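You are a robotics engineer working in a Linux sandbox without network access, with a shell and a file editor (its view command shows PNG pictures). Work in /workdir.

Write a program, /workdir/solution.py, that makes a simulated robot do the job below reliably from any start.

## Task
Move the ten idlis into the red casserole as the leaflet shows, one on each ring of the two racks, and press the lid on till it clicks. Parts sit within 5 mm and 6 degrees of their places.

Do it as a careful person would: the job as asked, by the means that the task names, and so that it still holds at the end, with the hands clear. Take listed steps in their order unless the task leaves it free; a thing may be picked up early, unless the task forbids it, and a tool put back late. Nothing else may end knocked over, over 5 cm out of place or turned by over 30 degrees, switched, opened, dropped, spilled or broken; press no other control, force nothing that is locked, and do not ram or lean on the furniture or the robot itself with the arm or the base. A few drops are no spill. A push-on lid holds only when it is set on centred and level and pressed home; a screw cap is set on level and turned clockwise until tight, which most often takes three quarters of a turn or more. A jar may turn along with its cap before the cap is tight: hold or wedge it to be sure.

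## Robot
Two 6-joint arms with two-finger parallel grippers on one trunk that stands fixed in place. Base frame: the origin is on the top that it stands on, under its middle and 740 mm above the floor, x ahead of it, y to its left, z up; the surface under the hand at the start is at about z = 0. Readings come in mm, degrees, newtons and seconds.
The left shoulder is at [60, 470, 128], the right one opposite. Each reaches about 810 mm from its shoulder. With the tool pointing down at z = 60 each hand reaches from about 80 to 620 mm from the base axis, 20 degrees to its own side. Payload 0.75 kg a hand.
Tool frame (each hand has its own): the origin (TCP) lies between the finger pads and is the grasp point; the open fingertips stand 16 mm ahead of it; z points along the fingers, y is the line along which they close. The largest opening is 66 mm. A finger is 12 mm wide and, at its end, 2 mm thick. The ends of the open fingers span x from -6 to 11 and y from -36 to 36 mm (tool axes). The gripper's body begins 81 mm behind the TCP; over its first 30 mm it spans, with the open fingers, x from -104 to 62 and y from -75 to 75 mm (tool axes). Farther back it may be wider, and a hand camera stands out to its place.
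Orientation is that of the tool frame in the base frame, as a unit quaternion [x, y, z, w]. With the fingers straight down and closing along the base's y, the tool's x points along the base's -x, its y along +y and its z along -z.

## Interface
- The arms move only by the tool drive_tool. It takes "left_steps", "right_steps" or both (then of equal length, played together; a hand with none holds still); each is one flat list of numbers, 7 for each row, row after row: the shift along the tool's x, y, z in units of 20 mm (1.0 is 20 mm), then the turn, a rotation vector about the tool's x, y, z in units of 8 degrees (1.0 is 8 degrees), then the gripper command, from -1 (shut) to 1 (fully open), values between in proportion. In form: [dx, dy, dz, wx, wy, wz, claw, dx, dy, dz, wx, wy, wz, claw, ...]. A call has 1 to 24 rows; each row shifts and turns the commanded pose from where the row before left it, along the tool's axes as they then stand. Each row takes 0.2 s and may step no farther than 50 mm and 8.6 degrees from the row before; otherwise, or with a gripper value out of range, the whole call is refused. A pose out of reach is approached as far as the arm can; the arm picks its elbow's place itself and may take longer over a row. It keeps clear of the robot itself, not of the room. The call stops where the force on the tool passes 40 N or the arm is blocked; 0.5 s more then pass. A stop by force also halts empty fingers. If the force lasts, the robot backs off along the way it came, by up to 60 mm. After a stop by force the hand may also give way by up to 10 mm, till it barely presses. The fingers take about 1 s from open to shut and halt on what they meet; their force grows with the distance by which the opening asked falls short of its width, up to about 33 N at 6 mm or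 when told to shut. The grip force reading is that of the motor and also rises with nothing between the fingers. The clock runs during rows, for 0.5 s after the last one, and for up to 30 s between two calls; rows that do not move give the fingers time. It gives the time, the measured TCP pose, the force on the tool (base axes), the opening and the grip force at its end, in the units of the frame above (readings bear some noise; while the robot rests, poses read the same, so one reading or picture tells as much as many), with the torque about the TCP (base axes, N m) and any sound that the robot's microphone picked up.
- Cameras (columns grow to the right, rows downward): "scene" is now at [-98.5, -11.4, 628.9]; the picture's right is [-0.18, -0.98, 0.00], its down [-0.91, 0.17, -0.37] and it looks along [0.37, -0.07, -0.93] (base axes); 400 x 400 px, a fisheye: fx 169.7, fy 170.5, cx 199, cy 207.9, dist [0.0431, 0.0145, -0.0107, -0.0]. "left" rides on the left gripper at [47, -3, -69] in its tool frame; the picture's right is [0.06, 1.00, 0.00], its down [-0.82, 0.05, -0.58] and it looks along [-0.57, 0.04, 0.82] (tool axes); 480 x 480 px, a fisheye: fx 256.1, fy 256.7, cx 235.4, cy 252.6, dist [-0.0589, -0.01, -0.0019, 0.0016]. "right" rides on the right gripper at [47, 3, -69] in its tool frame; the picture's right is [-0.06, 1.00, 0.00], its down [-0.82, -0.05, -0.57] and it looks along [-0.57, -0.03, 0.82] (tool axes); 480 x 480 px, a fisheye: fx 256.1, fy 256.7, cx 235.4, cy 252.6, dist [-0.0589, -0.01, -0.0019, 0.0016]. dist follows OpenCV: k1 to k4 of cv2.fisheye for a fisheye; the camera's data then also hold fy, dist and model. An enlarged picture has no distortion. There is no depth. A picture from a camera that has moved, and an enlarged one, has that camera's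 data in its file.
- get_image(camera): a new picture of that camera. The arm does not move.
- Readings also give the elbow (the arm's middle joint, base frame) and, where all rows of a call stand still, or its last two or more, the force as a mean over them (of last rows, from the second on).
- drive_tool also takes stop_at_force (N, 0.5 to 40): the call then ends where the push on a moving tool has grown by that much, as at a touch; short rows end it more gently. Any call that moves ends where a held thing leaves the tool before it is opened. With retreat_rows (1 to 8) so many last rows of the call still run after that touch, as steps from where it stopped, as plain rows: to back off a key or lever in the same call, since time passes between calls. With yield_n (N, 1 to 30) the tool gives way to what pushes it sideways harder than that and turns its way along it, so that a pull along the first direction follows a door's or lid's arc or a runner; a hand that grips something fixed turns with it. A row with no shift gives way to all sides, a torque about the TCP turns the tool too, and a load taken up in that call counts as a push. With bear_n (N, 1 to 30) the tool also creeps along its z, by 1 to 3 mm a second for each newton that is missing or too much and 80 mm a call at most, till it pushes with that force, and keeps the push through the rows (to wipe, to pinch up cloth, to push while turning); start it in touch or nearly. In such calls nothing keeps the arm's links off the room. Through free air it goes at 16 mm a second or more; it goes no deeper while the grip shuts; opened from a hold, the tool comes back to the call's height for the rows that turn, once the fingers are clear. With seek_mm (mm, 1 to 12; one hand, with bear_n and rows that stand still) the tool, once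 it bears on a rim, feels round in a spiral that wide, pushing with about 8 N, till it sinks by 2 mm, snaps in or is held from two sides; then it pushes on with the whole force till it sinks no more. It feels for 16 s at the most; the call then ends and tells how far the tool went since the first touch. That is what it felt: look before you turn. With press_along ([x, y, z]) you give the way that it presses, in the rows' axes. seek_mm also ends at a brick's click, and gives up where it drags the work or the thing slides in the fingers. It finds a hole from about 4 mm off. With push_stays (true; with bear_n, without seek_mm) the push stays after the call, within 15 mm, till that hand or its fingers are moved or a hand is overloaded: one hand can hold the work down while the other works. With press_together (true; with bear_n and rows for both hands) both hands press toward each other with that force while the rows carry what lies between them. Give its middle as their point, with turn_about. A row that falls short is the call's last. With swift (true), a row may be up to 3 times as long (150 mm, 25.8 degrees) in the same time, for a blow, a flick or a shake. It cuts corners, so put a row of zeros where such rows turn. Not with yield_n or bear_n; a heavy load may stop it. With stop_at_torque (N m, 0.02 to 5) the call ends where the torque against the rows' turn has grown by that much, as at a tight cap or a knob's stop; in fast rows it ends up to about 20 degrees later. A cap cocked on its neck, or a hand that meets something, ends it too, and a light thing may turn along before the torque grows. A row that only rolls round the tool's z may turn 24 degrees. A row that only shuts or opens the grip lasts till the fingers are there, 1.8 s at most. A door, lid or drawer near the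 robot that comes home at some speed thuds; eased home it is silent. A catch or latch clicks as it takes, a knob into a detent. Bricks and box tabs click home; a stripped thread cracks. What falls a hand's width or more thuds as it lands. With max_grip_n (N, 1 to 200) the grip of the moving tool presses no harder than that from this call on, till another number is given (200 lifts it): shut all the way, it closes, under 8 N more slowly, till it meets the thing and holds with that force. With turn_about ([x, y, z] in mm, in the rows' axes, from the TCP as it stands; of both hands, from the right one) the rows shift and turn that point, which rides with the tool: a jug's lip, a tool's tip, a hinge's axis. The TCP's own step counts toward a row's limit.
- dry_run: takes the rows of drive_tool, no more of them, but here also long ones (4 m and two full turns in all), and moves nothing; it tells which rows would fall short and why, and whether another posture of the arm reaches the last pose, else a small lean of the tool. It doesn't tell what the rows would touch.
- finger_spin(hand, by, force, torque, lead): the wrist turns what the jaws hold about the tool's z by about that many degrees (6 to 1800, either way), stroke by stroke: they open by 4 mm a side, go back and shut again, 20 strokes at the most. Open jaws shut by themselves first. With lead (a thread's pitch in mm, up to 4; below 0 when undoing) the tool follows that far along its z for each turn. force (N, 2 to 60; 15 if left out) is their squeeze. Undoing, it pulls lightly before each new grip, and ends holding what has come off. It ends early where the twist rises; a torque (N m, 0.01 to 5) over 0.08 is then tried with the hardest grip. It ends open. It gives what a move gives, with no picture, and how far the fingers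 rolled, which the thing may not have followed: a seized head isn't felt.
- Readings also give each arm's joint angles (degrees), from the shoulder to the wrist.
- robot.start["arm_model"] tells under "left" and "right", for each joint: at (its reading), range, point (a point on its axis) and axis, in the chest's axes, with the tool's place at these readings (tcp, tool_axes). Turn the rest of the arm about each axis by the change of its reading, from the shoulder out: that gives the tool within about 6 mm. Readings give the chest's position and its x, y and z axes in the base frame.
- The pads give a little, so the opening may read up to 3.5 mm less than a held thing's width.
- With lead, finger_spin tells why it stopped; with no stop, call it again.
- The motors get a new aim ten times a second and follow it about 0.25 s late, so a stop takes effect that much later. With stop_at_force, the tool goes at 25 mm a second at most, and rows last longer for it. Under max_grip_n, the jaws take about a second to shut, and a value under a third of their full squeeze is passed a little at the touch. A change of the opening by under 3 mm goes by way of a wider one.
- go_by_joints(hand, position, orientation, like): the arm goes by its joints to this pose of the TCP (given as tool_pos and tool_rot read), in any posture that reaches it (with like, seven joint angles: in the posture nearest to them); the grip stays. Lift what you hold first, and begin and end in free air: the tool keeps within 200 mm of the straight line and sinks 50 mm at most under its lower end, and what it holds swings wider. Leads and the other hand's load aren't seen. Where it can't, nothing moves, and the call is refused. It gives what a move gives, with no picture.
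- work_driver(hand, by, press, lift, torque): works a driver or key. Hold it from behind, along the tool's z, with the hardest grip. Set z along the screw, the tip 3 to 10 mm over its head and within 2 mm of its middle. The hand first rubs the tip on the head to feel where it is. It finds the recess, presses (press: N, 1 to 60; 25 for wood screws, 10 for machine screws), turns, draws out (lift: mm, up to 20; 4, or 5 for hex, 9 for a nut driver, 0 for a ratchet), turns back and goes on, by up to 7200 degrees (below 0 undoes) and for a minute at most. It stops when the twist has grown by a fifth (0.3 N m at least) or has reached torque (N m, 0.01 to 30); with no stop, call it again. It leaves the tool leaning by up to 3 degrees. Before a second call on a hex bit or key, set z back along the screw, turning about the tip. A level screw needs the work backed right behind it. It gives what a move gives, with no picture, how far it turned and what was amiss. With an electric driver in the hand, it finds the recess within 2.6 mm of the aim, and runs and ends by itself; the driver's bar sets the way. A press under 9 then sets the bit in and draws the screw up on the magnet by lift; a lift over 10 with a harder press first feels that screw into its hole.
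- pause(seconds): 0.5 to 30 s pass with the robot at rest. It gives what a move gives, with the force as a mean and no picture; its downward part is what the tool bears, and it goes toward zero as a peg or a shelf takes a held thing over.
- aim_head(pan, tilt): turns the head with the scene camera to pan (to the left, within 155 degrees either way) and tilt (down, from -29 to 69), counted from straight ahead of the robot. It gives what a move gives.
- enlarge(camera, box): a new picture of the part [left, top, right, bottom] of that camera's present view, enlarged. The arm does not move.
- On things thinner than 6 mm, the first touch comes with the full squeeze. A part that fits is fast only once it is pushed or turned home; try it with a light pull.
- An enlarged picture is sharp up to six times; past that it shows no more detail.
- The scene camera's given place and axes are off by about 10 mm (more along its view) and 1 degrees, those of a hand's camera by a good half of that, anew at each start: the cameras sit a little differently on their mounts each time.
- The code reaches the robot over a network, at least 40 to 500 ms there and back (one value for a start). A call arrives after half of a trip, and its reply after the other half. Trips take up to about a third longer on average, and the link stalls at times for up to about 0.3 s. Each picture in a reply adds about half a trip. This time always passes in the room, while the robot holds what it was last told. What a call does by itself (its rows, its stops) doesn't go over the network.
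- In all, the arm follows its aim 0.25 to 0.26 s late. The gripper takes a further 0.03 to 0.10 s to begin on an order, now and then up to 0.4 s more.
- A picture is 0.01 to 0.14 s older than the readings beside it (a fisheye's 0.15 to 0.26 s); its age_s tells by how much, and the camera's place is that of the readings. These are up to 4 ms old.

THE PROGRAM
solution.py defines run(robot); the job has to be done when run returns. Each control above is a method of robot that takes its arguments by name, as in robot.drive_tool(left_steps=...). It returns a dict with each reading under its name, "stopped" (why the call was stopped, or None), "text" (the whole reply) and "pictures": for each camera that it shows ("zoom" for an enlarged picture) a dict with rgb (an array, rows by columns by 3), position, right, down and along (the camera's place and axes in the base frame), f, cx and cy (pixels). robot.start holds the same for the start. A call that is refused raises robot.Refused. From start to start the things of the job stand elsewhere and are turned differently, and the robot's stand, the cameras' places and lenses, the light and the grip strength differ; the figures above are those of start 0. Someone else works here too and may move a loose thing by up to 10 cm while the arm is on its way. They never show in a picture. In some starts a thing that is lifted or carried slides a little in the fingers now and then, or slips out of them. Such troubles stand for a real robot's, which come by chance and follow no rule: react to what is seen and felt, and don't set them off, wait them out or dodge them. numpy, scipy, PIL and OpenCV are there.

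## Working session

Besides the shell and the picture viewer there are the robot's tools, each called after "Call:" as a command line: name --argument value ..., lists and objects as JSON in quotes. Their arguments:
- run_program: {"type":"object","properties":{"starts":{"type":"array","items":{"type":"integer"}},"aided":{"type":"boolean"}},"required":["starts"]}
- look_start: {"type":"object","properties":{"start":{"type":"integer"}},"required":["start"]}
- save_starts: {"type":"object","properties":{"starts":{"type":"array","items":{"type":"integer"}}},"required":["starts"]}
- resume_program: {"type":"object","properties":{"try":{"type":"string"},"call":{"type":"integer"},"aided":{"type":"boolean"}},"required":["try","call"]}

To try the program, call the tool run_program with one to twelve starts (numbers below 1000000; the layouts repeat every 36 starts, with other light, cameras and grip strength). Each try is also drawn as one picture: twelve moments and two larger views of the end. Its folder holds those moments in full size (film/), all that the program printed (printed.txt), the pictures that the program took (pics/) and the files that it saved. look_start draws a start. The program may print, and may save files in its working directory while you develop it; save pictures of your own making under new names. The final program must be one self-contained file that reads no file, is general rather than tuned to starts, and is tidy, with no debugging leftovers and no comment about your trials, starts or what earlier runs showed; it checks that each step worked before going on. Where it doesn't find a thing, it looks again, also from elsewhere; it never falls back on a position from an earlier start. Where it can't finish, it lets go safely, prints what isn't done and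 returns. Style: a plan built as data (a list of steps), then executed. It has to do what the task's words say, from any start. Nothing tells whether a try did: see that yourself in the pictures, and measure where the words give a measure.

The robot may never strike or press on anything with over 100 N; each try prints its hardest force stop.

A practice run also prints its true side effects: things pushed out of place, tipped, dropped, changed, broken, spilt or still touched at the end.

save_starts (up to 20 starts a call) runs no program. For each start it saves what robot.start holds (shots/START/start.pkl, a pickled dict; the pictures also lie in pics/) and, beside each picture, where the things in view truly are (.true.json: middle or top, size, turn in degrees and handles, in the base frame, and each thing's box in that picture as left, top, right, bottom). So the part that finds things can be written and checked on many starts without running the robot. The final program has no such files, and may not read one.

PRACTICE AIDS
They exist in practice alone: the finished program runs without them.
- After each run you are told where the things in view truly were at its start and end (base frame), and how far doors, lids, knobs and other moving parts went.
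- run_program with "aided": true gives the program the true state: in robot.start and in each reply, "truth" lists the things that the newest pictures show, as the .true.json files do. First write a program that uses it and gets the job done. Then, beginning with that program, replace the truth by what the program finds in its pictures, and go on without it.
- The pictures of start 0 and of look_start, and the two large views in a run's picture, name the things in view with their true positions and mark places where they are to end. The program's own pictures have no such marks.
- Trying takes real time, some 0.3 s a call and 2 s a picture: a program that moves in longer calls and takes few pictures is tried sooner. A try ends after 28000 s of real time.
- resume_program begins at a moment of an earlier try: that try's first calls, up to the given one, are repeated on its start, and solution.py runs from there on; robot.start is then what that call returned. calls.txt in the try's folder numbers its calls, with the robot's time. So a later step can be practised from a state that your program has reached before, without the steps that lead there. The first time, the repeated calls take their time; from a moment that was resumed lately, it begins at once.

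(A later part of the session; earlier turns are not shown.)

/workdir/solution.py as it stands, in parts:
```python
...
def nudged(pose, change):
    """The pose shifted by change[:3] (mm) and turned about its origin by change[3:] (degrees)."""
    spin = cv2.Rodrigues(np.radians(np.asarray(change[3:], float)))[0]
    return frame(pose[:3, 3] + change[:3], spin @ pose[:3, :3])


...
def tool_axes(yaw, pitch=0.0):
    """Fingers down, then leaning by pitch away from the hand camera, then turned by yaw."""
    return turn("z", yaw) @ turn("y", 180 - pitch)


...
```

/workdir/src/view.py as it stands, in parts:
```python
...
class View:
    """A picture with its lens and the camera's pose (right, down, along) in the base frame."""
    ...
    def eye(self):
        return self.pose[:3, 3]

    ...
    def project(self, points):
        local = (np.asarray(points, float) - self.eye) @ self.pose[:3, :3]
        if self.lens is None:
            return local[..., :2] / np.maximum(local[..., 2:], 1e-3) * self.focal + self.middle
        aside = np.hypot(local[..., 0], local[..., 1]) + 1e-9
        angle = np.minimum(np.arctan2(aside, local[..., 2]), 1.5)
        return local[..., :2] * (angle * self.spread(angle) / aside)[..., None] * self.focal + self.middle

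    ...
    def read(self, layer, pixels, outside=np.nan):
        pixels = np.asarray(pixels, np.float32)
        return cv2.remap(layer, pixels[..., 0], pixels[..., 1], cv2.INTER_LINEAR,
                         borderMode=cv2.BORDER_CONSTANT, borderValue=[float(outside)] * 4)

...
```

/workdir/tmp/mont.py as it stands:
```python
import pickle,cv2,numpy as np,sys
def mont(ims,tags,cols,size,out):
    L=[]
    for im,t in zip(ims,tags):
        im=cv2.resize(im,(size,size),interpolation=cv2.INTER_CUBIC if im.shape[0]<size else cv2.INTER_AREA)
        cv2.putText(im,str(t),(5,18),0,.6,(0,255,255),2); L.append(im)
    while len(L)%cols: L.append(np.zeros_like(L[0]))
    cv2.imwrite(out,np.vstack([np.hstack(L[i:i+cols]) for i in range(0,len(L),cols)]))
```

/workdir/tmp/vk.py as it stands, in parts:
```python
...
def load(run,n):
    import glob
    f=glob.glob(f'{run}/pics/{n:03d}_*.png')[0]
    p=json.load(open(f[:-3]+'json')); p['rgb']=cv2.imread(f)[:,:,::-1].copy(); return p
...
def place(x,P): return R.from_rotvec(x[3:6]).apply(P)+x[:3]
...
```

```bash
cd /workdir && cp src/geo.py tmp/geo_old.py && cat > src/geo.py <<'EOF'
import cv2
import numpy as np
from scipy import ndimage, optimize, spatial
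from scipy.spatial.transform import Rotation


class Trouble(Exception):
    """A step did not work out; the message says what was seen or felt."""


# ---------------------------------------------------------------- geometry

def turn(axis, degrees):
    angle = np.radians(degrees)
    i = "xyz".index(axis)
    j, k = (i + 1) % 3, (i + 2) % 3
    axes = np.zeros(np.shape(angle) + (3, 3))
    axes[..., i, i] = 1
    axes[..., j, j] = axes[..., k, k] = np.cos(angle)
    axes[..., k, j], axes[..., j, k] = np.sin(angle), -np.sin(angle)
    return axes


def frame(place=(0, 0, 0), axes=np.eye(3)):
    pose = np.zeros(np.broadcast_shapes(np.shape(place)[:-1], np.shape(axes)[:-2]) + (4, 4))
    pose[..., :3, :3], pose[..., :3, 3], pose[..., 3, 3] = axes, place, 1
    return pose


def carry(pose, points):
    return np.asarray(points, float) @ pose[:3, :3].T + pose[:3, 3]


def nudged(pose, change):
    """The pose shifted by change[:3] (mm) and turned about its origin by change[3:] (degrees)."""
    spin = cv2.Rodrigues(np.radians(np.asarray(change[3:], float)))[0]
    return frame(pose[:3, 3] + change[:3], spin @ pose[:3, :3])


def raised(pose, height):
    return frame([0, 0, height]) @ pose


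def change_between(old, new):
    spin = Rotation.from_matrix(new[..., :3, :3] @ np.swapaxes(old[..., :3, :3], -1, -2))
    return np.concatenate([new[..., :3, 3] - old[..., :3, 3], spin.as_rotvec(degrees=True)], axis=-1)


def tilt_of(pose):
    return np.degrees(np.arccos(min(abs(pose[2, 2]), 1)))


def heading_of(pose):
    return np.degrees(np.arctan2(-pose[0, 1], pose[1, 1]))


def apart(first, second):
    """The level distance between two poses."""
    return np.hypot(*(first[:2, 3] - second[:2, 3]))


def circle(radius, z=0.0, count=120):
    angle = np.arange(count) * 2 * np.pi / count
    return np.c_[radius * np.cos(angle), radius * np.sin(angle), np.full(count, float(z))]


def unit(vectors):
    return vectors / (np.linalg.norm(vectors, axis=-1, keepdims=True) + 1e-12)


def wrap(degrees, period=360):
    return (degrees + period / 2) % period - period / 2


def softened(misses):
    """Residuals whose squares grow only slowly for outliers."""
    return np.sign(misses) * np.sqrt(4 * np.log1p(misses**2 / 4))


# ---------------------------------------------------------------- the arms' build

SHOULDER = {"left": np.array([60.0, 470.0, 128.0]), "right": np.array([60.0, -470.0, 128.0])}
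UPPER_ARM, UPPER_ARM_SLANT, FOREARM, HAND_LENGTH = 305.9, 11.3, 300.0, 199.7


def tool_axes(yaw, pitch=0.0):
    """Fingers down, then leaning by pitch away from the hand camera, then turned by yaw."""
    return turn("z", yaw) @ turn("y", 180 - pitch)


def bearing(side, place):
    x, y = place[:2] - SHOULDER[side][:2]
    return np.degrees(np.arctan2(y, x))


def joints_for(side, pose):
    """Swing, lift, elbow, roll, bend and spin for a tool pose, or for a stack of them."""
    wrist = pose[..., :3, 3] - HAND_LENGTH * pose[..., :3, 2] - SHOULDER[side]
    span = np.clip(np.linalg.norm(wrist, axis=-1), 10, UPPER_ARM + FOREARM - 1e-3)
    swing = np.degrees(np.arctan2(wrist[..., 1], wrist[..., 0]))
    lean = np.degrees(np.arctan2(np.hypot(wrist[..., 0], wrist[..., 1]), wrist[..., 2]))
    upper = lean - np.degrees(np.arccos((UPPER_ARM**2 + span**2 - FOREARM**2) / (2 * UPPER_ARM * span)))
    fore = lean + np.degrees(np.arccos((FOREARM**2 + span**2 - UPPER_ARM**2) / (2 * FOREARM * span)))
    rest = turn("y", -fore) @ turn("z", -swing) @ pose[..., :3, :3]
    roll = np.degrees(np.arctan2(rest[..., 1, 2], rest[..., 0, 2]))
    bend = np.degrees(np.arccos(np.clip(rest[..., 2, 2], -1, 1)))
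    spin = np.degrees(np.arctan2(rest[..., 2, 1], -rest[..., 2, 0]))
    lift = upper - UPPER_ARM_SLANT
    return np.stack([swing, lift, fore - lift, roll, bend, spin], axis=-1)


def pose_for(side, joints):
    swing, lift, elbow, roll, bend, spin = np.moveaxis(joints, -1, 0)
    upper = turn("z", swing) @ turn("y", lift + UPPER_ARM_SLANT)
    fore = turn("z", swing) @ turn("y", lift + elbow)
    axes = fore @ turn("z", roll) @ turn("y", bend) @ turn("z", spin)
    return frame(SHOULDER[side] + UPPER_ARM * upper[..., 2] + FOREARM * fore[..., 2] + HAND_LENGTH * axes[..., 2], axes)


def sweep(side, start, end, step=35.0):
    """Poses from start to end that circle the shoulder and keep the tool's lean while it turns."""
    def polar(pose):
        swing, yaw = bearing(side, pose[:3, 3]), heading_of(pose)
        lean = Rotation.from_matrix(tool_axes(yaw).T @ pose[:3, :3]).as_rotvec()
        return np.r_[np.hypot(*(pose[:2, 3] - SHOULDER[side][:2])), swing, pose[2, 3], wrap(yaw - swing), lean]

    def between(count):
        radius, swing, z, yaw, *lean = np.linspace(polar(start), polar(end), count + 1).T
        level = SHOULDER[side][:2] + radius[:, None] * turn("z", swing)[:, :2, 0]
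        return frame(np.c_[level, z], tool_axes(swing + yaw) @ Rotation.from_rotvec(np.transpose(lean)).as_matrix())

    sketch = between(8)
    changes = change_between(sketch[:-1], sketch[1:])
    rows = max(np.linalg.norm(changes[:, :3], axis=1).max() / step, np.linalg.norm(changes[:, 3:], axis=1).max() / 7)
    return between(max(1, int(np.ceil(8 * rows))))[1:]
EOF
cat > src/hand.py <<'EOF'


# ---------------------------------------------------------------- moving a hand

JOINT_PLAY = np.array([0.08, 0.38, 0.42, 0.12, 0.18, 0.16])
FULL_OPENING = 66.0


class Hand:
    """One arm. Its poses are true ones: the readings corrected by what the cameras have shown."""

    def __init__(self, robot, side):
        self.robot, self.side = robot, side
        self.offsets = np.zeros(6)      # true joint angles less the read ones
        self.mount_error = np.zeros(6)  # of the camera on the gripper
        self.play = np.zeros(6)         # the way each joint last moved
        self.sag = np.zeros(6)          # how far the joints stay behind their command
        self.opening = FULL_OPENING
        self.held, self.hold = None, None
        self.note(robot.start)
        self.command = self.reading
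        self.mount = np.linalg.inv(self.reading) @ View(robot.start["pictures"][side]).pose

    def note(self, reply):
        axes = Rotation.from_quat(reply[self.side + "_tool_rot"]).as_matrix()
        self.reading = frame(reply[self.side + "_tool_pos"], axes)
        self.width = reply[self.side + "_grip_width"]

    @property
    def pose(self):
        return pose_for(self.side, joints_for(self.side, self.reading) + self.offsets)

    def drive(self, commands, **options):
        """Plays poses, as the motors count them, with the present opening."""
        for first in range(0, len(commands), 24):
            chunk = np.array(commands[first:first + 24])
            before = np.concatenate([[self.command], chunk[:-1]])
            steps = change_between(before, chunk).reshape(-1, 2, 3) @ before[:, :3, :3] / [[20], [8]]
            rows = np.c_[steps.reshape(-1, 6), np.full(len(chunk), 2 * self.opening / FULL_OPENING - 1)]
            reply = self.robot.drive_tool(**{self.side + "_steps": rows.ravel().tolist()}, **options)
            self.note(reply)
            self.command = chunk[-1]
            if reply["stopped"] or np.linalg.norm(self.command[:3, 3] - self.reading[:3, 3]) > 30:
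                self.command, self.sag = self.reading, np.zeros(6)
                raise Trouble(f"the {self.side} arm was held up ({reply['stopped'] or 'it fell short'})")
        return reply

    def move(self, *waypoints, step=35.0, **options):
        """Goes through the waypoints, leading each joint by its friction and resting briefly at each."""
        start, joints, commands = self.pose, joints_for(self.side, self.reading), []
        for waypoint in waypoints:
            for aim in joints_for(self.side, sweep(self.side, start, waypoint, step)) - self.offsets:
                self.play = np.where(abs(aim - joints) > 0.03, np.sign(aim - joints), self.play)
                commands.append(pose_for(self.side, aim + self.play * JOINT_PLAY + self.sag))
                joints = aim
            commands.append(commands[-1])
            start = waypoint
        lead_in = sweep(self.side, self.command, commands[0], 45.0)[:-1]
        return self.drive([*lead_in, *commands], **options)

    def settle(self, target, within=0.8):
        """Trims the command until the tool rests at the target; gives the distance that is left."""
        for tries_left in range(4, -1, -1):
            miss = np.linalg.norm(self.pose[:3, 3] - target[:3, 3])
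            if miss < within or not tries_left:
                return miss
            lag = joints_for(self.side, target) - joints_for(self.side, self.pose)
            self.sag = np.clip(self.sag + lag, -1.5, 1.5)
            self.move(target)

    def set_opening(self, opening, **options):
        self.opening = opening
        return self.drive([self.command] * 2, **options)
EOF
cat > tmp/exp_main.py <<'EOF'
import pickle
np.set_printoptions(suppress=True,linewidth=200,precision=2)
def run(robot):
    H={s:Hand(robot,s) for s in SHOULDER}; log=[]
    T=robot.start['truth']
    def go(h,*P,settle=False):
        hand=H[h]; hand.move(*P); e=change_between(P[-1],hand.pose)
        s=f'{h} {P[-1][:3,3]} first {e} dq {joints_for(h,hand.pose)-joints_for(h,P[-1])} play {hand.play}'
        if settle:
            n=[0]; mv=hand.move
            def cnt(*a,**k): n[0]+=1; return mv(*a,**k)
            hand.move=cnt; m=hand.settle(P[-1]); del hand.move
            s+=f' settle {n[0]} {m:.2f} sag {hand.sag}'
        print(s)
    def pic(h,tag):
        x=robot.get_image(camera=h); log.append(dict(h=h,tag=tag,pic=x['pictures'][h],reading=H[h].reading,width=H[h].width,truth=x['truth']))
    for h in H: go(h,frame([300,SHOULDER[h][1],240],tool_axes(0)))
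    robot.aim_head(pan=0,tilt=55)
    for box in ([60,110,200,250],[140,110,260,230],[195,110,355,270],[140,180,260,300]):
        x=robot.enlarge(camera='scene',box=box); log.append(dict(h='scene',tag=box,pic=x['pictures']['zoom'],truth=x['truth']))
    x=robot.get_image(camera='scene'); log.append(dict(h='scene',tag='full',pic=x['pictures']['scene'],truth=x['truth']))
    T=x['truth']; C=lambda n:[np.array(t['centre']) for t in T if t['name']==n]
    def look(h,c,z,dyaw,pitch,tag):
        yaw=bearing(h,c)+dyaw
        p=np.r_[c[:2],z]; d=np.hypot(*(p[:2]-SHOULDER[h][:2]))
        if d>480: p[:2]=SHOULDER[h][:2]+(p[:2]-SHOULDER[h][:2])*480/d
        go(h,frame(p,tool_axes(yaw,pitch)),settle=True); pic(h,tag)
    look('right',C('red lid')[0],170,0,0,'red lid')
    look('right',C('small rack')[0],130,-80,10,'small rack')
    look('right',C('small rack')[0],130,80,10,'small rack')
    look('right',C('large rack')[0],140,0,15,'large rack')
    look('right',np.array([330,-400,0]),200,0,0,'mid')
    look('right',C('red casserole')[0],190,0,10,'red casserole')
    go('right',frame([300,-470,240],tool_axes(0)))
    P=C('muslin-lined steamer plate')
    look('left',np.array([400,380,0]),150,0,10,'idlis')
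    look('left',P[-1],130,70,10,'plate')
    look('left',P[0],130,0,0,'plate')
    look('left',np.array([200,150,0]),150,-80,10,'idlis')
    c=min(C('small idli'),key=lambda c:np.hypot(*(c[:2]-P[0][:2])))
    look('left',c,130,0,15,'idli130'); look('left',c,65,0,15,'idli65')
    pickle.dump(dict(log=log,mount={h:H[h].mount for h in H}),open('log.pkl','wb'))
EOF
cat src/geo.py src/view.py src/hand.py tmp/exp_main.py > solution.py && python -c "
exec(open('solution.py').read())
P=frame([300,-300,100],tool_axes(100,15)); q=joints_for('right',P); print(q,change_between(P,pose_for('right',q)))
S=sweep('right',P,frame([400,-600,200],tool_axes(-100,5))); print(len(S),S[-1],change_between(S[:-1],S[1:])[:3])"
```

```text
[ 25.56  -9.22 127.21  16.91  59.02 -82.81] [ 0.  0. -0. -0.  0.  0.]
29 [[   0.17    0.98   -0.02  400.  ]
 [   0.98   -0.17   -0.09 -600.  ]
 [  -0.09    0.     -1.    200.  ]
 [   0.      0.      0.      1.  ]] [[ 7.43 -7.22  3.45 -0.35  0.   -6.9 ]
 [ 7.23 -7.53  3.45 -0.34  0.04 -6.9 ]
 [ 7.01 -7.85  3.45 -0.33  0.08 -6.9 ]]
```

Call:
run_program --starts '[0,1]' --aided true

```text
start 0: the program ran to its end; ended at 81 s after 64 calls; force stops 0; side effects: none; picture: runs/009_start0/film.png
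truly, at the start (base frame, mm): red casserole middle [307.0, -172.0, 45.0], turned -87.0 degrees; small rack middle [321.0, -433.0, 16.0], turned -96.0 degrees; small idli middle [664.0, 161.0, 12.0], turned 39.0 degrees; small idli middle [334.0, 162.0, 17.0], turned -23.0 degrees; small idli middle [155.0, 151.0, 12.0], turned -45.0 degrees; small idli middle [266.0, 69.0, 17.0], turned 111.0 degrees; small idli middle [185.0, 260.0, 12.0], turned -139.0 degrees; large rack middle [601.0, -535.0, 16.0], turned -152.0 degrees; small idli middle [504.0, 33.0, 12.0], turned 48.0 degrees; small idli middle [644.0, 328.0, 12.0], turned 89.0 degrees; small idli middle [461.0, 414.0, 12.0], turned 58.0 degrees; small idli middle [456.0, 199.0, 17.0], turned 86.0 degrees; small idli middle [506.0, -90.0, 12.0], turned 90.0 degrees; red lid middle [254.0, -700.0, 27.0], turned 95.0 degrees; muslin-lined steamer plate middle [315.0, 105.0, 17.0], turned -90.0 degrees; muslin-lined steamer plate middle [505.0, 235.0, 17.0], turned -90.0 degrees
truly, at the end (base frame, mm): red casserole middle [307.0, -172.0, 45.0], turned -87.0 degrees; small rack middle [321.0, -433.0, 16.0], turned -96.0 degrees; small idli middle [664.0, 161.0, 12.0], turned 39.0 degrees; small idli middle [334.0, 162.0, 17.0], turned -23.0 degrees; small idli middle [155.0, 151.0, 12.0], turned -45.0 degrees; small idli middle [266.0, 69.0, 17.0], turned 111.0 degrees; small idli middle [185.0, 260.0, 12.0], turned -139.0 degrees; large rack middle [601.0, -535.0, 16.0], turned -152.0 degrees; small idli middle [504.0, 33.0, 12.0], turned 48.0 degrees; small idli middle [644.0, 328.0, 12.0], turned 89.0 degrees; small idli middle [461.0, 414.0, 12.0], turned 58.0 degrees; small idli middle [456.0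, 199.0, 17.0], turned 86.0 degrees; small idli middle [506.0, -90.0, 12.0], turned 90.0 degrees; red lid middle [254.0, -700.0, 27.0], turned 95.0 degrees; muslin-lined steamer plate middle [505.0, 235.0, 17.0], turned -90.0 degrees; muslin-lined steamer plate middle [315.0, 105.0, 17.0], turned -90.0 degrees
[ 254. -700.  170.] first [-0.6   2.5  -7.4   1.49 -0.06 -0.05] dq [-0.45  0.61  0.84  1.02 -0.34 -0.63] play [-1.  1. -1. -1. -1.  1.] settle 2 0.51 sag [ 0.7  -1.04 -0.73 -1.24  0.3   0.73]
right [ 321. -433.  130.] first [ 3.3  -1.5   7.7  -0.05 -2.    0.5 ] dq [-0.08 -1.3  -0.27 -0.64 -0.4  -0.29] play [ 1.  1.  1. -1.  1.  1.] settle 4 1.21 sag [ 0.51 -0.14 -0.38 -0.68  0.55  0.38]
right [ 321. -433.  130.] first [-1.3   1.8   0.7   0.55  0.27  0.65] dq [-0.02 -0.02 -0.05  0.56  0.49 -0.8 ] play [-1.  1. -1.  1.  1. -1.] settle 4 0.35 sag [ 0.58 -0.12 -0.33 -1.    0.11  1.16]
right [ 536.57 -527.26  140.  ] first [ 1.63  3.06 -2.2   0.23  0.02 -0.17] dq [ 0.35  0.36 -0.11  0.1  -0.2   0.51] play [-1.  1. -1. -1.  1.  1.] settle 4 1.19 sag [ 0.24 -1.19 -0.17 -1.33 -0.18  0.72]
right [ 330. -400.  200.] first [-0.5  -1.9   5.1  -0.05 -1.39 -0.28] dq [-0.06 -1.16  0.11 -0.41 -0.28  0.26] play [ 1. -1.  1.  1.  1. -1.] settle 1 0.33 sag [ 0.31 -0.03 -0.27 -0.92  0.1   0.45]
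right [ 307. -172.  190.] first [-2.1  -0.4   2.5  -0.06 -0.67 -0.15] dq [ 0.55 -0.6   0.28 -0.71 -0.05  0.81] play [ 1.  1. -1.  1. -1.  1.] settle 1 0.72 sag [-0.25  0.57 -0.55 -0.21  0.15 -0.35]
right [ 300. -470.  240.] first [ 2.5  -2.2  -3.1   0.8   0.46  0.34] dq [-1.17  0.77 -0.02  0.79 -0.27 -1.49] play [-1. -1.  1.  1.  1. -1.]
left [400. 380. 150.] first [-1.   -0.3  -0.7  -0.24  0.54 -0.08] dq [ 0.14  0.15 -0.08 -0.45  0.39  0.36] play [-1.  1. -1.  1. -1.  1.] settle 3 0.78 sag [-0.31 -0.09 -0.19  0.69 -0.14 -0.73]
left [315. 105. 130.] first [-0.9  -2.3   4.4  -0.06 -0.89  0.27] dq [-0.59 -0.18 -0.49  0.79  0.35 -1.  ] play [-1.  1. -1.  1.  1. -1.] settle 4 1.03 sag [ 0.14  0.02  0.03 -0.03 -0.28  0.1 ]
left [484.45 245.85 130.  ] first [ 0.05  0.75 -3.1  -0.58  0.03  0.43] dq [ 0.3  -0.15  0.84 -0.54 -0.94 -0.05] play [ 1.  1. -1. -1.  1.  1.] settle 1 0.80 sag [-0.16  0.16 -0.81  0.51  0.66  0.14]
left [200. 150. 150.] first [ 1.9  -0.3   0.3   0.65 -0.59 -0.42] dq [-0.22  0.39 -0.63  0.88  0.5  -0.13] play [-1. -1.  1. -1.  1.  1.] settle 2 0.51 sag [ 0.17 -0.38 -0.05 -0.38 -0.11 -0.09]
left [456. 199. 130.] first [-0.8   0.7   3.5  -0.71 -0.06  0.26] dq [ 0.24 -0.63  0.31 -0.61 -0.13  0.14] play [ 1.  1. -1.  1. -1. -1.] settle 1 0.73 sag [-0.06  0.25 -0.36  0.23  0.02 -0.23]
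left [456. 199.  65.] first [ 0.3  -0.3  -2.8   0.26  0.12 -0.2 ] dq [-0.05  0.42 -0.12  0.13 -0.06  0.09] play [-1.  1.  1.  1. -1.  1.] settle 3 0.57 sag [-0.05 -0.54  0.11  0.2  -0.4   0.08]

start 1: the program ran to its end; ended at 117 s after 69 calls; force stops 0; side effects: none; picture: runs/009_start1/film.png
truly, at the start (base frame, mm): red casserole middle [399.0, -145.0, 45.0], turned -86.0 degrees; small rack middle [291.0, -401.0, 16.0], turned -86.0 degrees; small idli middle [376.0, 105.0, 17.0], turned -90.0 degrees; small idli middle [529.0, 384.0, 12.0], turned -98.0 degrees; small idli middle [144.0, 11.0, 12.0], turned -156.0 degrees; small idli middle [161.0, 219.0, 12.0], turned 171.0 degrees; small idli middle [334.0, 47.0, 17.0], turned 178.0 degrees; large rack middle [551.0, -527.0, 16.0], turned -93.0 degrees; small idli middle [647.0, 302.0, 12.0], turned 106.0 degrees; small idli middle [406.0, 383.0, 12.0], turned 86.0 degrees; small idli middle [281.0, 310.0, 12.0], turned 122.0 degrees; small idli middle [498.0, 47.0, 12.0], turned 155.0 degrees; small idli middle [699.0, 134.0, 12.0], turned -178.0 degrees; red lid middle [281.0, -677.0, 27.0], turned -103.0 degrees; muslin-lined steamer plate middle [315.0, 105.0, 17.0], turned -90.0 degrees; muslin-lined steamer plate middle [505.0, 235.0, 17.0], turned -90.0 degrees
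truly, at the end (base frame, mm): red casserole middle [399.0, -145.0, 45.0], turned -86.0 degrees; small rack middle [291.0, -401.0, 16.0], turned -86.0 degrees; small idli middle [376.0, 105.0, 17.0], turned -90.0 degrees; small idli middle [529.0, 384.0, 12.0], turned -98.0 degrees; small idli middle [144.0, 11.0, 12.0], turned -156.0 degrees; small idli middle [161.0, 219.0, 12.0], turned 171.0 degrees; small idli middle [334.0, 47.0, 17.0], turned 178.0 degrees; large rack middle [551.0, -527.0, 16.0], turned -93.0 degrees; small idli middle [647.0, 302.0, 12.0], turned 106.0 degrees; small idli middle [406.0, 383.0, 12.0], turned 86.0 degrees; small idli middle [281.0, 310.0, 12.0], turned 122.0 degrees; small idli middle [498.0, 47.0, 12.0], turned 155.0 degrees; small idli middle [699.0, 134.0, 12.0], turned -178.0 degrees; red lid middle [281.0, -677.0, 27.0], turned -103.0 degrees; muslin-lined steamer plate middle [505.0, 235.0, 17.0], turned -90.0 degrees; muslin-lined steamer plate middle [315.0, 105.0, 17.0], turned -90.0 degrees
[ 281. -677.  170.] first [-0.4   2.   -5.3   1.49  0.03 -0.05] dq [-0.48  0.59  0.44  1.08  0.02 -0.67] play [-1.  1. -1. -1. -1.  1.] settle 2 0.47 sag [ 0.75 -1.07 -0.29 -1.28 -0.13  0.79]
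right [ 291. -401.  130.] first [ 1.5   0.6   2.5   0.53 -1.93  0.05] dq [ 0.25 -1.2   0.56 -0.45 -1.25  0.59] play [ 1. -1.  1. -1.  1.  1.] settle 2 0.79 sag [ 0.21  0.21 -0.84 -0.84  1.    0.49]
right [ 291. -401.  130.] first [-1.   -0.5   1.6   0.13  0.45  0.41] dq [-0.25  0.02 -0.32  0.15  0.84 -0.57] play [-1.  1. -1.  1.  1. -1.] settle 1 0.54 sag [ 0.46  0.19 -0.52 -0.99  0.16  1.06]
right [ 536.8  -525.35  140.  ] first [ 1.    0.65 -4.    0.28  0.25 -0.63] dq [ 0.07  0.52 -0.02  0.07 -0.21  0.7 ] play [-1.  1. -1. -1.  1.  1.] settle 4 1.05 sag [ 0.45 -0.93 -0.51 -1.25  0.05  0.7 ]
right [ 330. -400.  200.] first [-0.8  -1.4   5.1  -0.04 -1.51 -0.28] dq [ 0.06 -1.27  0.2  -0.42 -0.39  0.39] play [ 1. -1.  1.  1.  1. -1.] settle 1 0.66 sag [ 0.38  0.33 -0.72 -0.83  0.44  0.3 ]
right [ 399. -145.  190.] first [-1.6   1.2  -0.3  -0.54 -0.11  0.24] dq [ 0.45  0.14 -0.18 -0.5   0.33  0.24] play [ 1.  1. -1.  1.  1. -1.] settle 4 1.00 sag [ 0.11 -0.42 -0.04  0.04  0.01 -0.23]
right [ 300. -470.  240.] first [-3.7   1.9   0.2   1.03 -0.34  0.46] dq [-0.41 -0.92  0.7   1.04 -0.11 -0.83] play [-1. -1.  1.  1.  1. -1.]
left [400. 380. 150.] first [ 0.9  -0.7  -2.8  -0.3   0.09 -0.08] dq [ 0.12  0.35  0.17 -0.39 -0.51  0.32] play [-1.  1. -1.  1. -1. -1.] settle 4 1.20 sag [-0.05 -0.15 -0.13  0.38  0.24  0.06]
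left [315. 105. 130.] first [-0.3   0.7   0.7   0.74 -0.43 -0.35] dq [-0.32  0.08 -0.18  0.75  0.54 -0.05] play [-1.  1. -1.  1.  1. -1.] settle 3 0.71 sag [ 0.21 -0.43  0.14 -0.59 -0.38  0.11]
left [484.45 245.85 130.  ] first [ 1.25  2.75  2.3  -0.86 -0.14  0.54] dq [ 0.65 -0.49  0.35 -0.71 -0.38  0.21] play [ 1.  1. -1. -1.  1.  1.] settle 4 1.54 sag [-0.17 -0.25 -0.14  0.14  0.13  0.01]
left [200. 150. 150.] first [ 1.5   0.4  -0.9   0.34 -0.32 -0.3 ] dq [-0.    0.22 -0.14  0.47  0.08  0.15] play [-1. -1.  1. -1.  1.  1.] settle 3 0.10 sag [ 0.02 -0.45  0.01 -0.71 -0.04  0.1 ]
left [529. 384. 130.] first [-0.5  -0.4   2.6  -1.   -0.26  0.19] dq [ 0.34 -0.45  0.23 -1.09 -0.21  0.45] play [ 1.  1. -1.  1. -1. -1.] settle 3 0.51 sag [-0.22 -0.08 -0.09  0.51  0.13 -0.12]
left [529. 384.  65.] first [ 1.2  -1.5   0.4   0.25  0.21 -0.11] dq [-0.25  0.34 -0.67  0.31  0.59 -0.28] play [ 1.  1.  1. -1. -1.  1.] settle 4 0.85 sag [ 0.04 -0.84 -0.08  0.38  0.05 -0.1 ]
```

```bash
cd /workdir && cat > tmp/exp2.py <<'EOF'
import pickle
np.set_printoptions(suppress=True,linewidth=200,precision=2)
def run(robot):
    H={s:Hand(robot,s) for s in SHOULDER}; log=[]; rng=np.random.default_rng(1)
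    h='right'; hand=H[h]
    P=frame([300,-470,240],tool_axes(0))
    r=robot.go_by_joints(hand=h,position=P[:3,3].tolist(),orientation=Rotation.from_matrix(P[:3,:3]).as_quat().tolist())
    print(r['text'][:600]); hand.note(r); hand.command=P
    for k in range(14):
        D=rng.uniform(230,520); a=rng.uniform(-40,60)
        P=frame([60+D*np.cos(np.radians(a)),-470+D*np.sin(np.radians(a)),rng.uniform(130,200)],tool_axes(a+rng.uniform(-120,120),rng.uniform(0,20)))
        hand.sag[:]=0
        for j in range(5):
            q0=joints_for(h,hand.reading)
            hand.move(P); log.append((j,q0,joints_for(h,P),joints_for(h,hand.command),joints_for(h,hand.reading),hand.play.copy()))
            if j==0: print(k,change_between(P,hand.pose)[:3],(log[-1][3]-log[-1][4])*hand.play)
            if j==1:
                r=robot.pause(seconds=1); hand.note(r); log.append((-1,log[-1][4],log[-1][2],log[-1][3],joints_for(h,hand.reading),hand.play.copy()))
            P=nudged(P,np.r_[rng.normal(0,[4,4,4] if j else [0,0,20]),0,0,0])
    pickle.dump(log,open('log.pkl','wb'))
EOF
cat src/geo.py src/view.py src/hand.py tmp/exp2.py > solution.py
```

```text
(no output)
```

Call:
run_program --starts '[1]'

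```text
start 1: the program ran to its end; ended at 163 s after 86 calls; force stops 0; side effects: none; picture: runs/010_start1/film.png
truly, at the start (base frame, mm): red casserole middle [399.0, -145.0, 45.0], turned -86.0 degrees; small rack middle [291.0, -401.0, 16.0], turned -86.0 degrees; small idli middle [376.0, 105.0, 17.0], turned -90.0 degrees; small idli middle [529.0, 384.0, 12.0], turned -98.0 degrees; small idli middle [144.0, 11.0, 12.0], turned -156.0 degrees; small idli middle [161.0, 219.0, 12.0], turned 171.0 degrees; small idli middle [334.0, 47.0, 17.0], turned 178.0 degrees; large rack middle [551.0, -527.0, 16.0], turned -93.0 degrees; small idli middle [647.0, 302.0, 12.0], turned 106.0 degrees; small idli middle [406.0, 383.0, 12.0], turned 86.0 degrees; small idli middle [281.0, 310.0, 12.0], turned 122.0 degrees; small idli middle [498.0, 47.0, 12.0], turned 155.0 degrees; small idli middle [699.0, 134.0, 12.0], turned -178.0 degrees; red lid middle [281.0, -677.0, 27.0], turned -103.0 degrees; muslin-lined steamer plate middle [315.0, 105.0, 17.0], turned -90.0 degrees; muslin-lined steamer plate middle [505.0, 235.0, 17.0], turned -90.0 degrees
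truly, at the end (base frame, mm): red casserole middle [399.0, -145.0, 45.0], turned -86.0 degrees; small rack middle [291.0, -401.0, 16.0], turned -86.0 degrees; small idli middle [376.0, 105.0, 17.0], turned -90.0 degrees; small idli middle [529.0, 384.0, 12.0], turned -98.0 degrees; small idli middle [144.0, 11.0, 12.0], turned -156.0 degrees; small idli middle [161.0, 219.0, 12.0], turned 171.0 degrees; small idli middle [334.0, 47.0, 17.0], turned 178.0 degrees; large rack middle [551.0, -527.0, 16.0], turned -93.0 degrees; small idli middle [647.0, 302.0, 12.0], turned 106.0 degrees; small idli middle [406.0, 383.0, 12.0], turned 86.0 degrees; small idli middle [281.0, 310.0, 12.0], turned 122.0 degrees; small idli middle [498.0, 47.0, 12.0], turned 155.0 degrees; small idli middle [699.0, 134.0, 12.0], turned -178.0 degrees; red lid middle [281.0, -677.0, 27.0], turned -103.0 degrees; muslin-lined steamer plate middle [505.0, 235.0, 17.0], turned -90.0 degrees; muslin-lined steamer plate middle [315.0, 105.0, 17.0], turned -90.0 degrees
time: 2.2
left_tool_pos: [345.3, 277.7, 271.5]
left_tool_rot: [0.002, 1.0, 0.005, -0.006]
left_contact_force: [-1.0, 1.6, -1.5]
left_torque: [-0.06, -0.11, -0.02]
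left_grip_width: 66.0
left_gripper_force: 0.1
left_joint angles: [34.0, -1.8, 0.0, 83.8, -0.1, 98.9, 33.8]
left_elbow: [103.4, 443.0, 432.6]
right_tool_pos: [301.1, -469.0, 236.7]
right_tool_rot: [-0.001, 1.0, 0.0, -0.008]
right_contact_force: [5.1, 0.2, 2.6]
right_torque: [0.05, 0.17, -0.03]
right_grip_width: 66.0
right_gripper_force: 0.1
right_joint angles: [0.2, -21.7, 0.0, 110.2, 0.0, 92.4, 0.0]
right_elbow: [4.9, -471.5, 427.0]

0 [-1.31 -1.47 -5.49] [-0.   -0.01  1.    0.23  0.43  0.44]
1 [-2.59 -1.05 -8.16] [-0.09 -0.23  1.14  0.27  0.21  0.02]
2 [-1.36  0.5  -8.31] [-0.05 -0.76  0.19  0.04  0.85  0.26]
3 [-1.74 -1.2  -3.19] [ 0.18  0.7   0.05  0.07 -0.04 -0.02]
4 [-2.13 -2.35 -5.82] [ 0.34  0.01  1.21  0.34 -0.05  0.39]
5 [-2.66 -1.84 -5.45] [-0.16  0.2   1.24  0.41  0.31 -0.3 ]
6 [-1.6  -1.14 -7.85] [ 0.09 -0.41  0.62  0.07 -0.23  0.28]
7 [-2.    0.06 -6.69] [-0.04  1.32  0.4   0.05  0.76 -0.1 ]
8 [-1.59 -1.86 -5.73] [ 0.35 -0.17  0.61  0.39 -0.17  0.41]
9 [ -2.57  -2.37 -10.15] [-0.27 -0.52  0.89 -0.03  0.45  0.14]
10 [ 0.67  0.69 -9.57] [ 0.11  1.94  0.72  0.18 -0.29  0.18]
11 [-1.08 -0.08 -7.72] [ 0.03  1.44  0.56  0.06 -0.18  0.27]
12 [-0.03  1.85 -6.3 ] [-0.15 -0.53  0.4   0.07 -0.07  0.46]
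13 [ 0.88 -2.66 -3.13] [0.64 0.73 0.05 0.12 0.39 0.64]
```

```bash
cd /workdir && cat > tmp/an4.py <<'EOF'
exec(open('src/geo.py').read())
import pickle
np.set_printoptions(suppress=True,linewidth=200,precision=2)
L=pickle.load(open('runs/010_start1/log.pkl','rb'))
print('creep',np.array([e[4]-e[1] for e in L if e[0]==-1]).std(0))
L=[e for e in L if e[0]>=0]
J=np.array([e[0] for e in L]); Q0,QT,QC,QM,PL=[np.array([e[i] for e in L]) for i in range(1,6)]
C=pose_for('right',QC); o=frame([300,-470,240])
def f(x,sel):
    T=nudged(o,x[:6])@np.linalg.inv(o)
    return (joints_for('right',T@C)-QM-np.sign(QM-Q0)*x[6:12]-x[12:18])[sel]
for sel in (J==0,J>=0):
    r=optimize.least_squares(lambda x:np.r_[f(x,sel).ravel(),x[12:]*.2],np.zeros(18),loss='soft_l1',f_scale=.1)
    print(r.x[:6],r.x[6:12],r.x[12:],f(r.x,sel).std(0))
T=nudged(o,r.x[:6])@np.linalg.inv(o); lag=joints_for('right',T@C)-QM
for i in range(20): print(J[i],'want',QT[i]-Q0[i],'got',QM[i]-Q0[i],'lag',lag[i])
EOF
python tmp/an4.py
```

```text
creep [0.03 0.05 0.15 0.05 0.13 0.06]
[ 0.28 -0.2   0.43  0.28  0.01  0.11] [0.   0.43 0.53 0.16 0.13 0.17] [ 0.   -0.65 -0.5   0.26  0.05 -0.11] [0.22 0.33 0.3  0.12 0.36 0.25]
[ 0.19 -0.07  0.88  0.08  0.04  0.02] [0.1  0.31 0.46 0.08 0.2  0.15] [ 0.   -0.81 -0.4   0.11  0.06 -0.07] [0.17 0.43 0.27 0.16 0.27 0.24]
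0 want [  51.74   28.83  -11.98    5.98  -15.49 -112.35] got [  51.82   29.22  -11.39    5.87  -15.74 -112.07] lag [-0.04 -0.08 -1.16  0.31  0.64 -0.5 ]
1 want [-0.08 -0.93 -2.16  0.07  2.35 -0.06] got [-0.05  0.02 -1.92  0.08  2.37  0.03] lag [-0.15 -1.39 -0.83  0.19  0.37 -0.3 ]
2 want [-0.04 -0.59 -0.63 -0.07  0.12 -0.08] got [-0.2  -0.03 -0.3  -0.06  0.2  -0.16] lag [ 0.04 -1.   -0.92 -0.05  0.31 -0.13]
3 want [-0.37 -0.71 -0.01 -0.03 -0.2  -0.45] got [-0.35  0.09 -0.24 -0.28  0.16 -0.28] lag [-0.14 -1.24 -0.36  0.21 -0.33 -0.39]
4 want [ 0.43 -0.68  0.04  0.27 -0.33  0.27] got [ 0.25 -0.13  0.47  0.34 -0.43  0.03] lag [ 0.22 -1.   -0.17  0.13  0.13  0.34]
0 want [-70.73  17.46 -27.39  10.22  17.14  -9.87] got [-70.91  18.07 -26.67  10.07  17.11 -10.01] lag [ 0.09 -0.16 -1.35  0.33  0.42  0.01]
1 want [ 0.17 -0.44  0.63  0.11 -1.43 -0.29] got [ 0.25 -0.03  0.99 -0.05 -1.22  0.03] lag [ 0.   -0.73 -0.14  0.34 -0.19 -0.44]
2 want [ 0.07 -0.52 -1.9   0.19  1.23  0.27] got [ 0.06 -0.   -1.44  0.01  1.26  0.44] lag [ 0.08 -0.83 -1.1   0.36  0.36  0.02]
3 want [-0.34 -1.45 -0.53  0.15  1.03 -0.23] got [-0.26 -0.01 -0.4   0.07  1.06 -0.07] lag [-0.16 -1.74 -0.78  0.27  0.37 -0.28]
4 want [ 0.32 -1.07 -0.34  0.15 -0.3   0.18] got [ 0.21 -0.03 -0.04  0.09 -0.14  0.13] lag [ 0.19 -1.34 -0.94  0.24 -0.13  0.25]
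0 want [ 34.07  -1.75   3.5   -5.99 -14.17  34.84] got [ 34.19  -0.61   3.27  -6.06 -13.5   34.74] lag [-0.07 -0.74 -0.39  0.04 -0.65  0.25]
1 want [-0.13 -0.86  1.74  0.12 -2.43 -0.22] got [-0.06 -0.09  1.92 -0.01 -2.13 -0.15] lag [-0.17 -1.14  0.06  0.33 -0.28 -0.24]
2 want [ 0.34 -0.07 -1.79  0.03  0.61  0.52] got [ 0.17  0.   -1.58  0.06  1.01  0.46] lag [ 0.23 -0.43 -0.83  0.18 -0.02  0.2 ]
3 want [ 0.62 -0.51  0.87 -0.01 -1.12  0.38] got [ 0.56  0.04  1.11 -0.02 -0.98  0.46] lag [ 0.12 -0.92  0.    0.21 -0.11  0.07]
4 want [-0.55 -0.18 -1.52 -0.01  0.88 -0.51] got [-0.5   0.05 -1.29  0.02  1.06 -0.38] lag [-0.15 -0.59 -0.85  0.17  0.2  -0.3 ]
0 want [  4.45 -48.61  49.87  -4.59  -1.66   0.59] got [  4.36 -48.29  50.23  -4.64  -1.44   0.77] lag [ 0.09 -0.7  -0.14  0.01  0.18 -0.12]
1 want [ 0.1  -0.72 -2.98  0.01  2.78  0.12] got [ 0.07 -0.26 -2.6  -0.11  2.95  0.04] lag [ 0.01 -0.83 -1.01  0.08  0.23  0.14]
2 want [ 0.88 -1.65 -0.31  0.03  0.95  1.05] got [ 0.8  -1.08 -0.14 -0.07  1.22  1.17] lag [ 0.07 -0.94 -0.8   0.31  0.13 -0.07]
3 want [-0.59 -1.07 -0.38  0.1   0.5  -0.73] got [-0.5  -0.56 -0.09  0.05  0.6  -0.44] lag [-0.28 -0.87 -0.92  0.25  0.3  -0.56]
4 want [ 0.68 -0.06 -0.36  0.04 -0.55  0.44] got [ 0.57 -0.04 -0.24  0.02 -0.44  0.56] lag [ 0.09 -0.37 -0.75  0.23 -0.07 -0.06]
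```

```bash
cd /workdir && python -c "
import sys,pickle; sys.path.insert(0,'tmp')
from mont import *
L=pickle.load(open('runs/009_start1/log.pkl','rb'))['log']
for e in L[:4]: print(e['tag'],e['pic']['f'],e['pic']['cx'],e['pic']['cy'])
L=L[:4]+L[5:]
mont([np.ascontiguousarray(e['pic']['rgb'][...,::-1]) for e in L],[e['tag'] for e in L],4,400,'tmp/a.png')
"
```

```text
[60, 110, 200, 250] 341.1 397.5 285.6
[140, 110, 260, 230] 490.9 196.2 329.2
[195, 110, 355, 270] 276.4 7.1 251.5
[140, 180, 260, 300] 497.4 196.1 89.5
```

View /workdir/tmp/a.png

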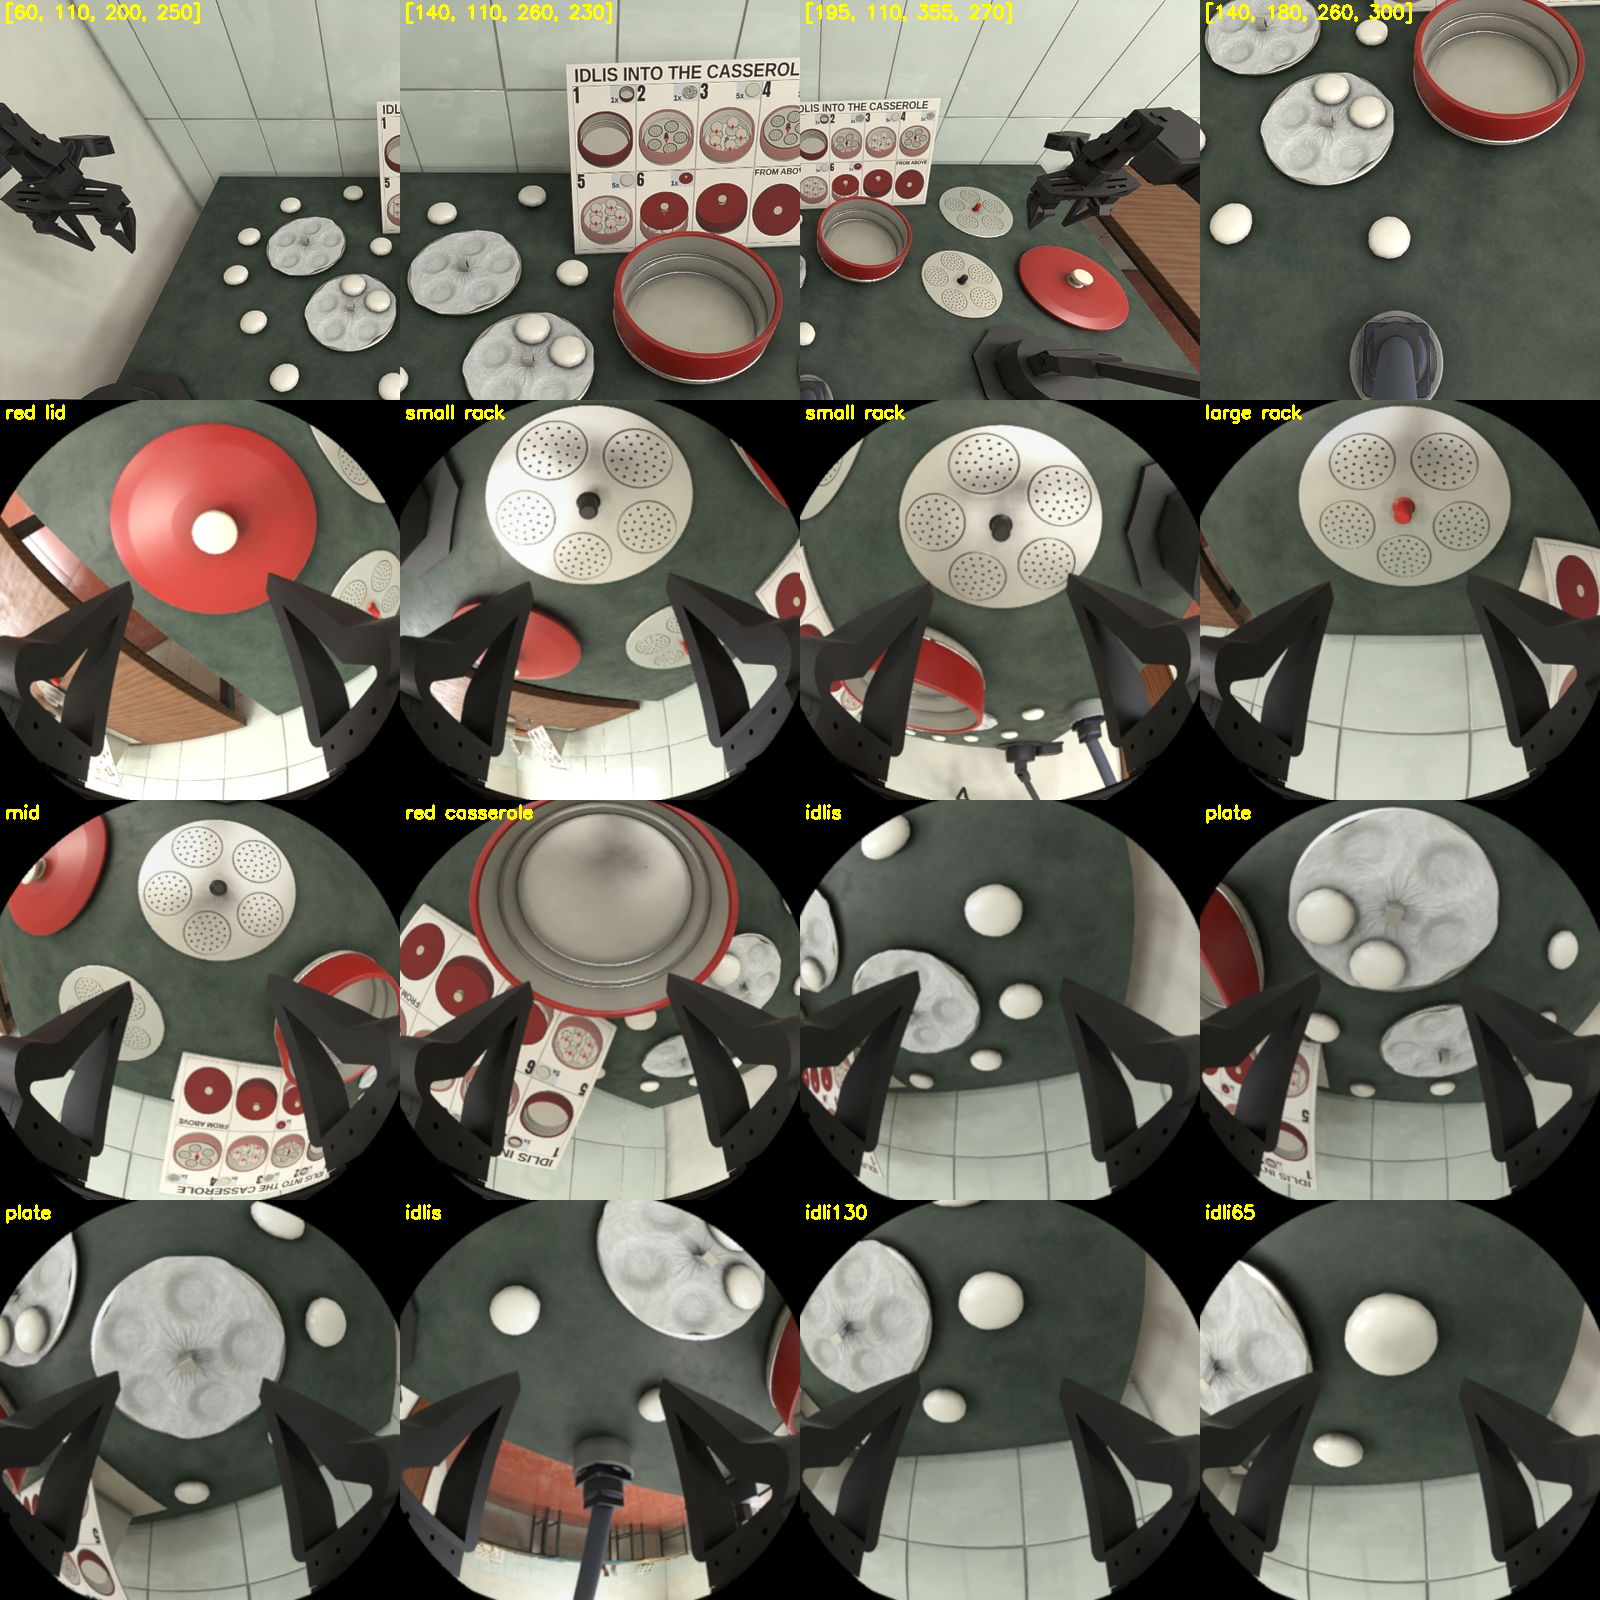

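```bash
cd /workdir && cat > tmp/an5.py <<'EOF'
exec(open('src/geo.py').read()+open('src/view.py').read())
import pickle
np.set_printoptions(suppress=True,linewidth=200,precision=2)
D=pickle.load(open('tmp/fing.pkl','rb'))
ims=[]
for s,(mean,pose,pic) in D.items():
    v=View(pic); v.pose=pose
    # rectify onto the pad planes y=+-33
    for y in (-33,33):
        x,z=np.meshgrid(np.arange(-25,25,.125),np.arange(26,-49,-.125))
        im=v.read(mean.astype(np.float32),v.project(np.dstack([x,np.full_like(x,y),z])),0)
        im=np.clip(255*(im/160)**.6,0,255).astype(np.uint8)[...,::-1].copy()
        for xx in range(-20,25,10): im[::6,int((xx+25)*8)]=(0,0,255) if xx==0 else (0,255,255)
        for zz in (16,6,-4,-14,-24,-34): im[int((26-zz)*8),::6]=(0,0,255) if zz==16 else (0,255,255)
        ims.append(im)
cv2.imwrite('tmp/a.png',np.vstack([np.hstack(ims[:4]),np.hstack(ims[4:])]))
EOF
python tmp/an5.py
```

```text
(no output)
```

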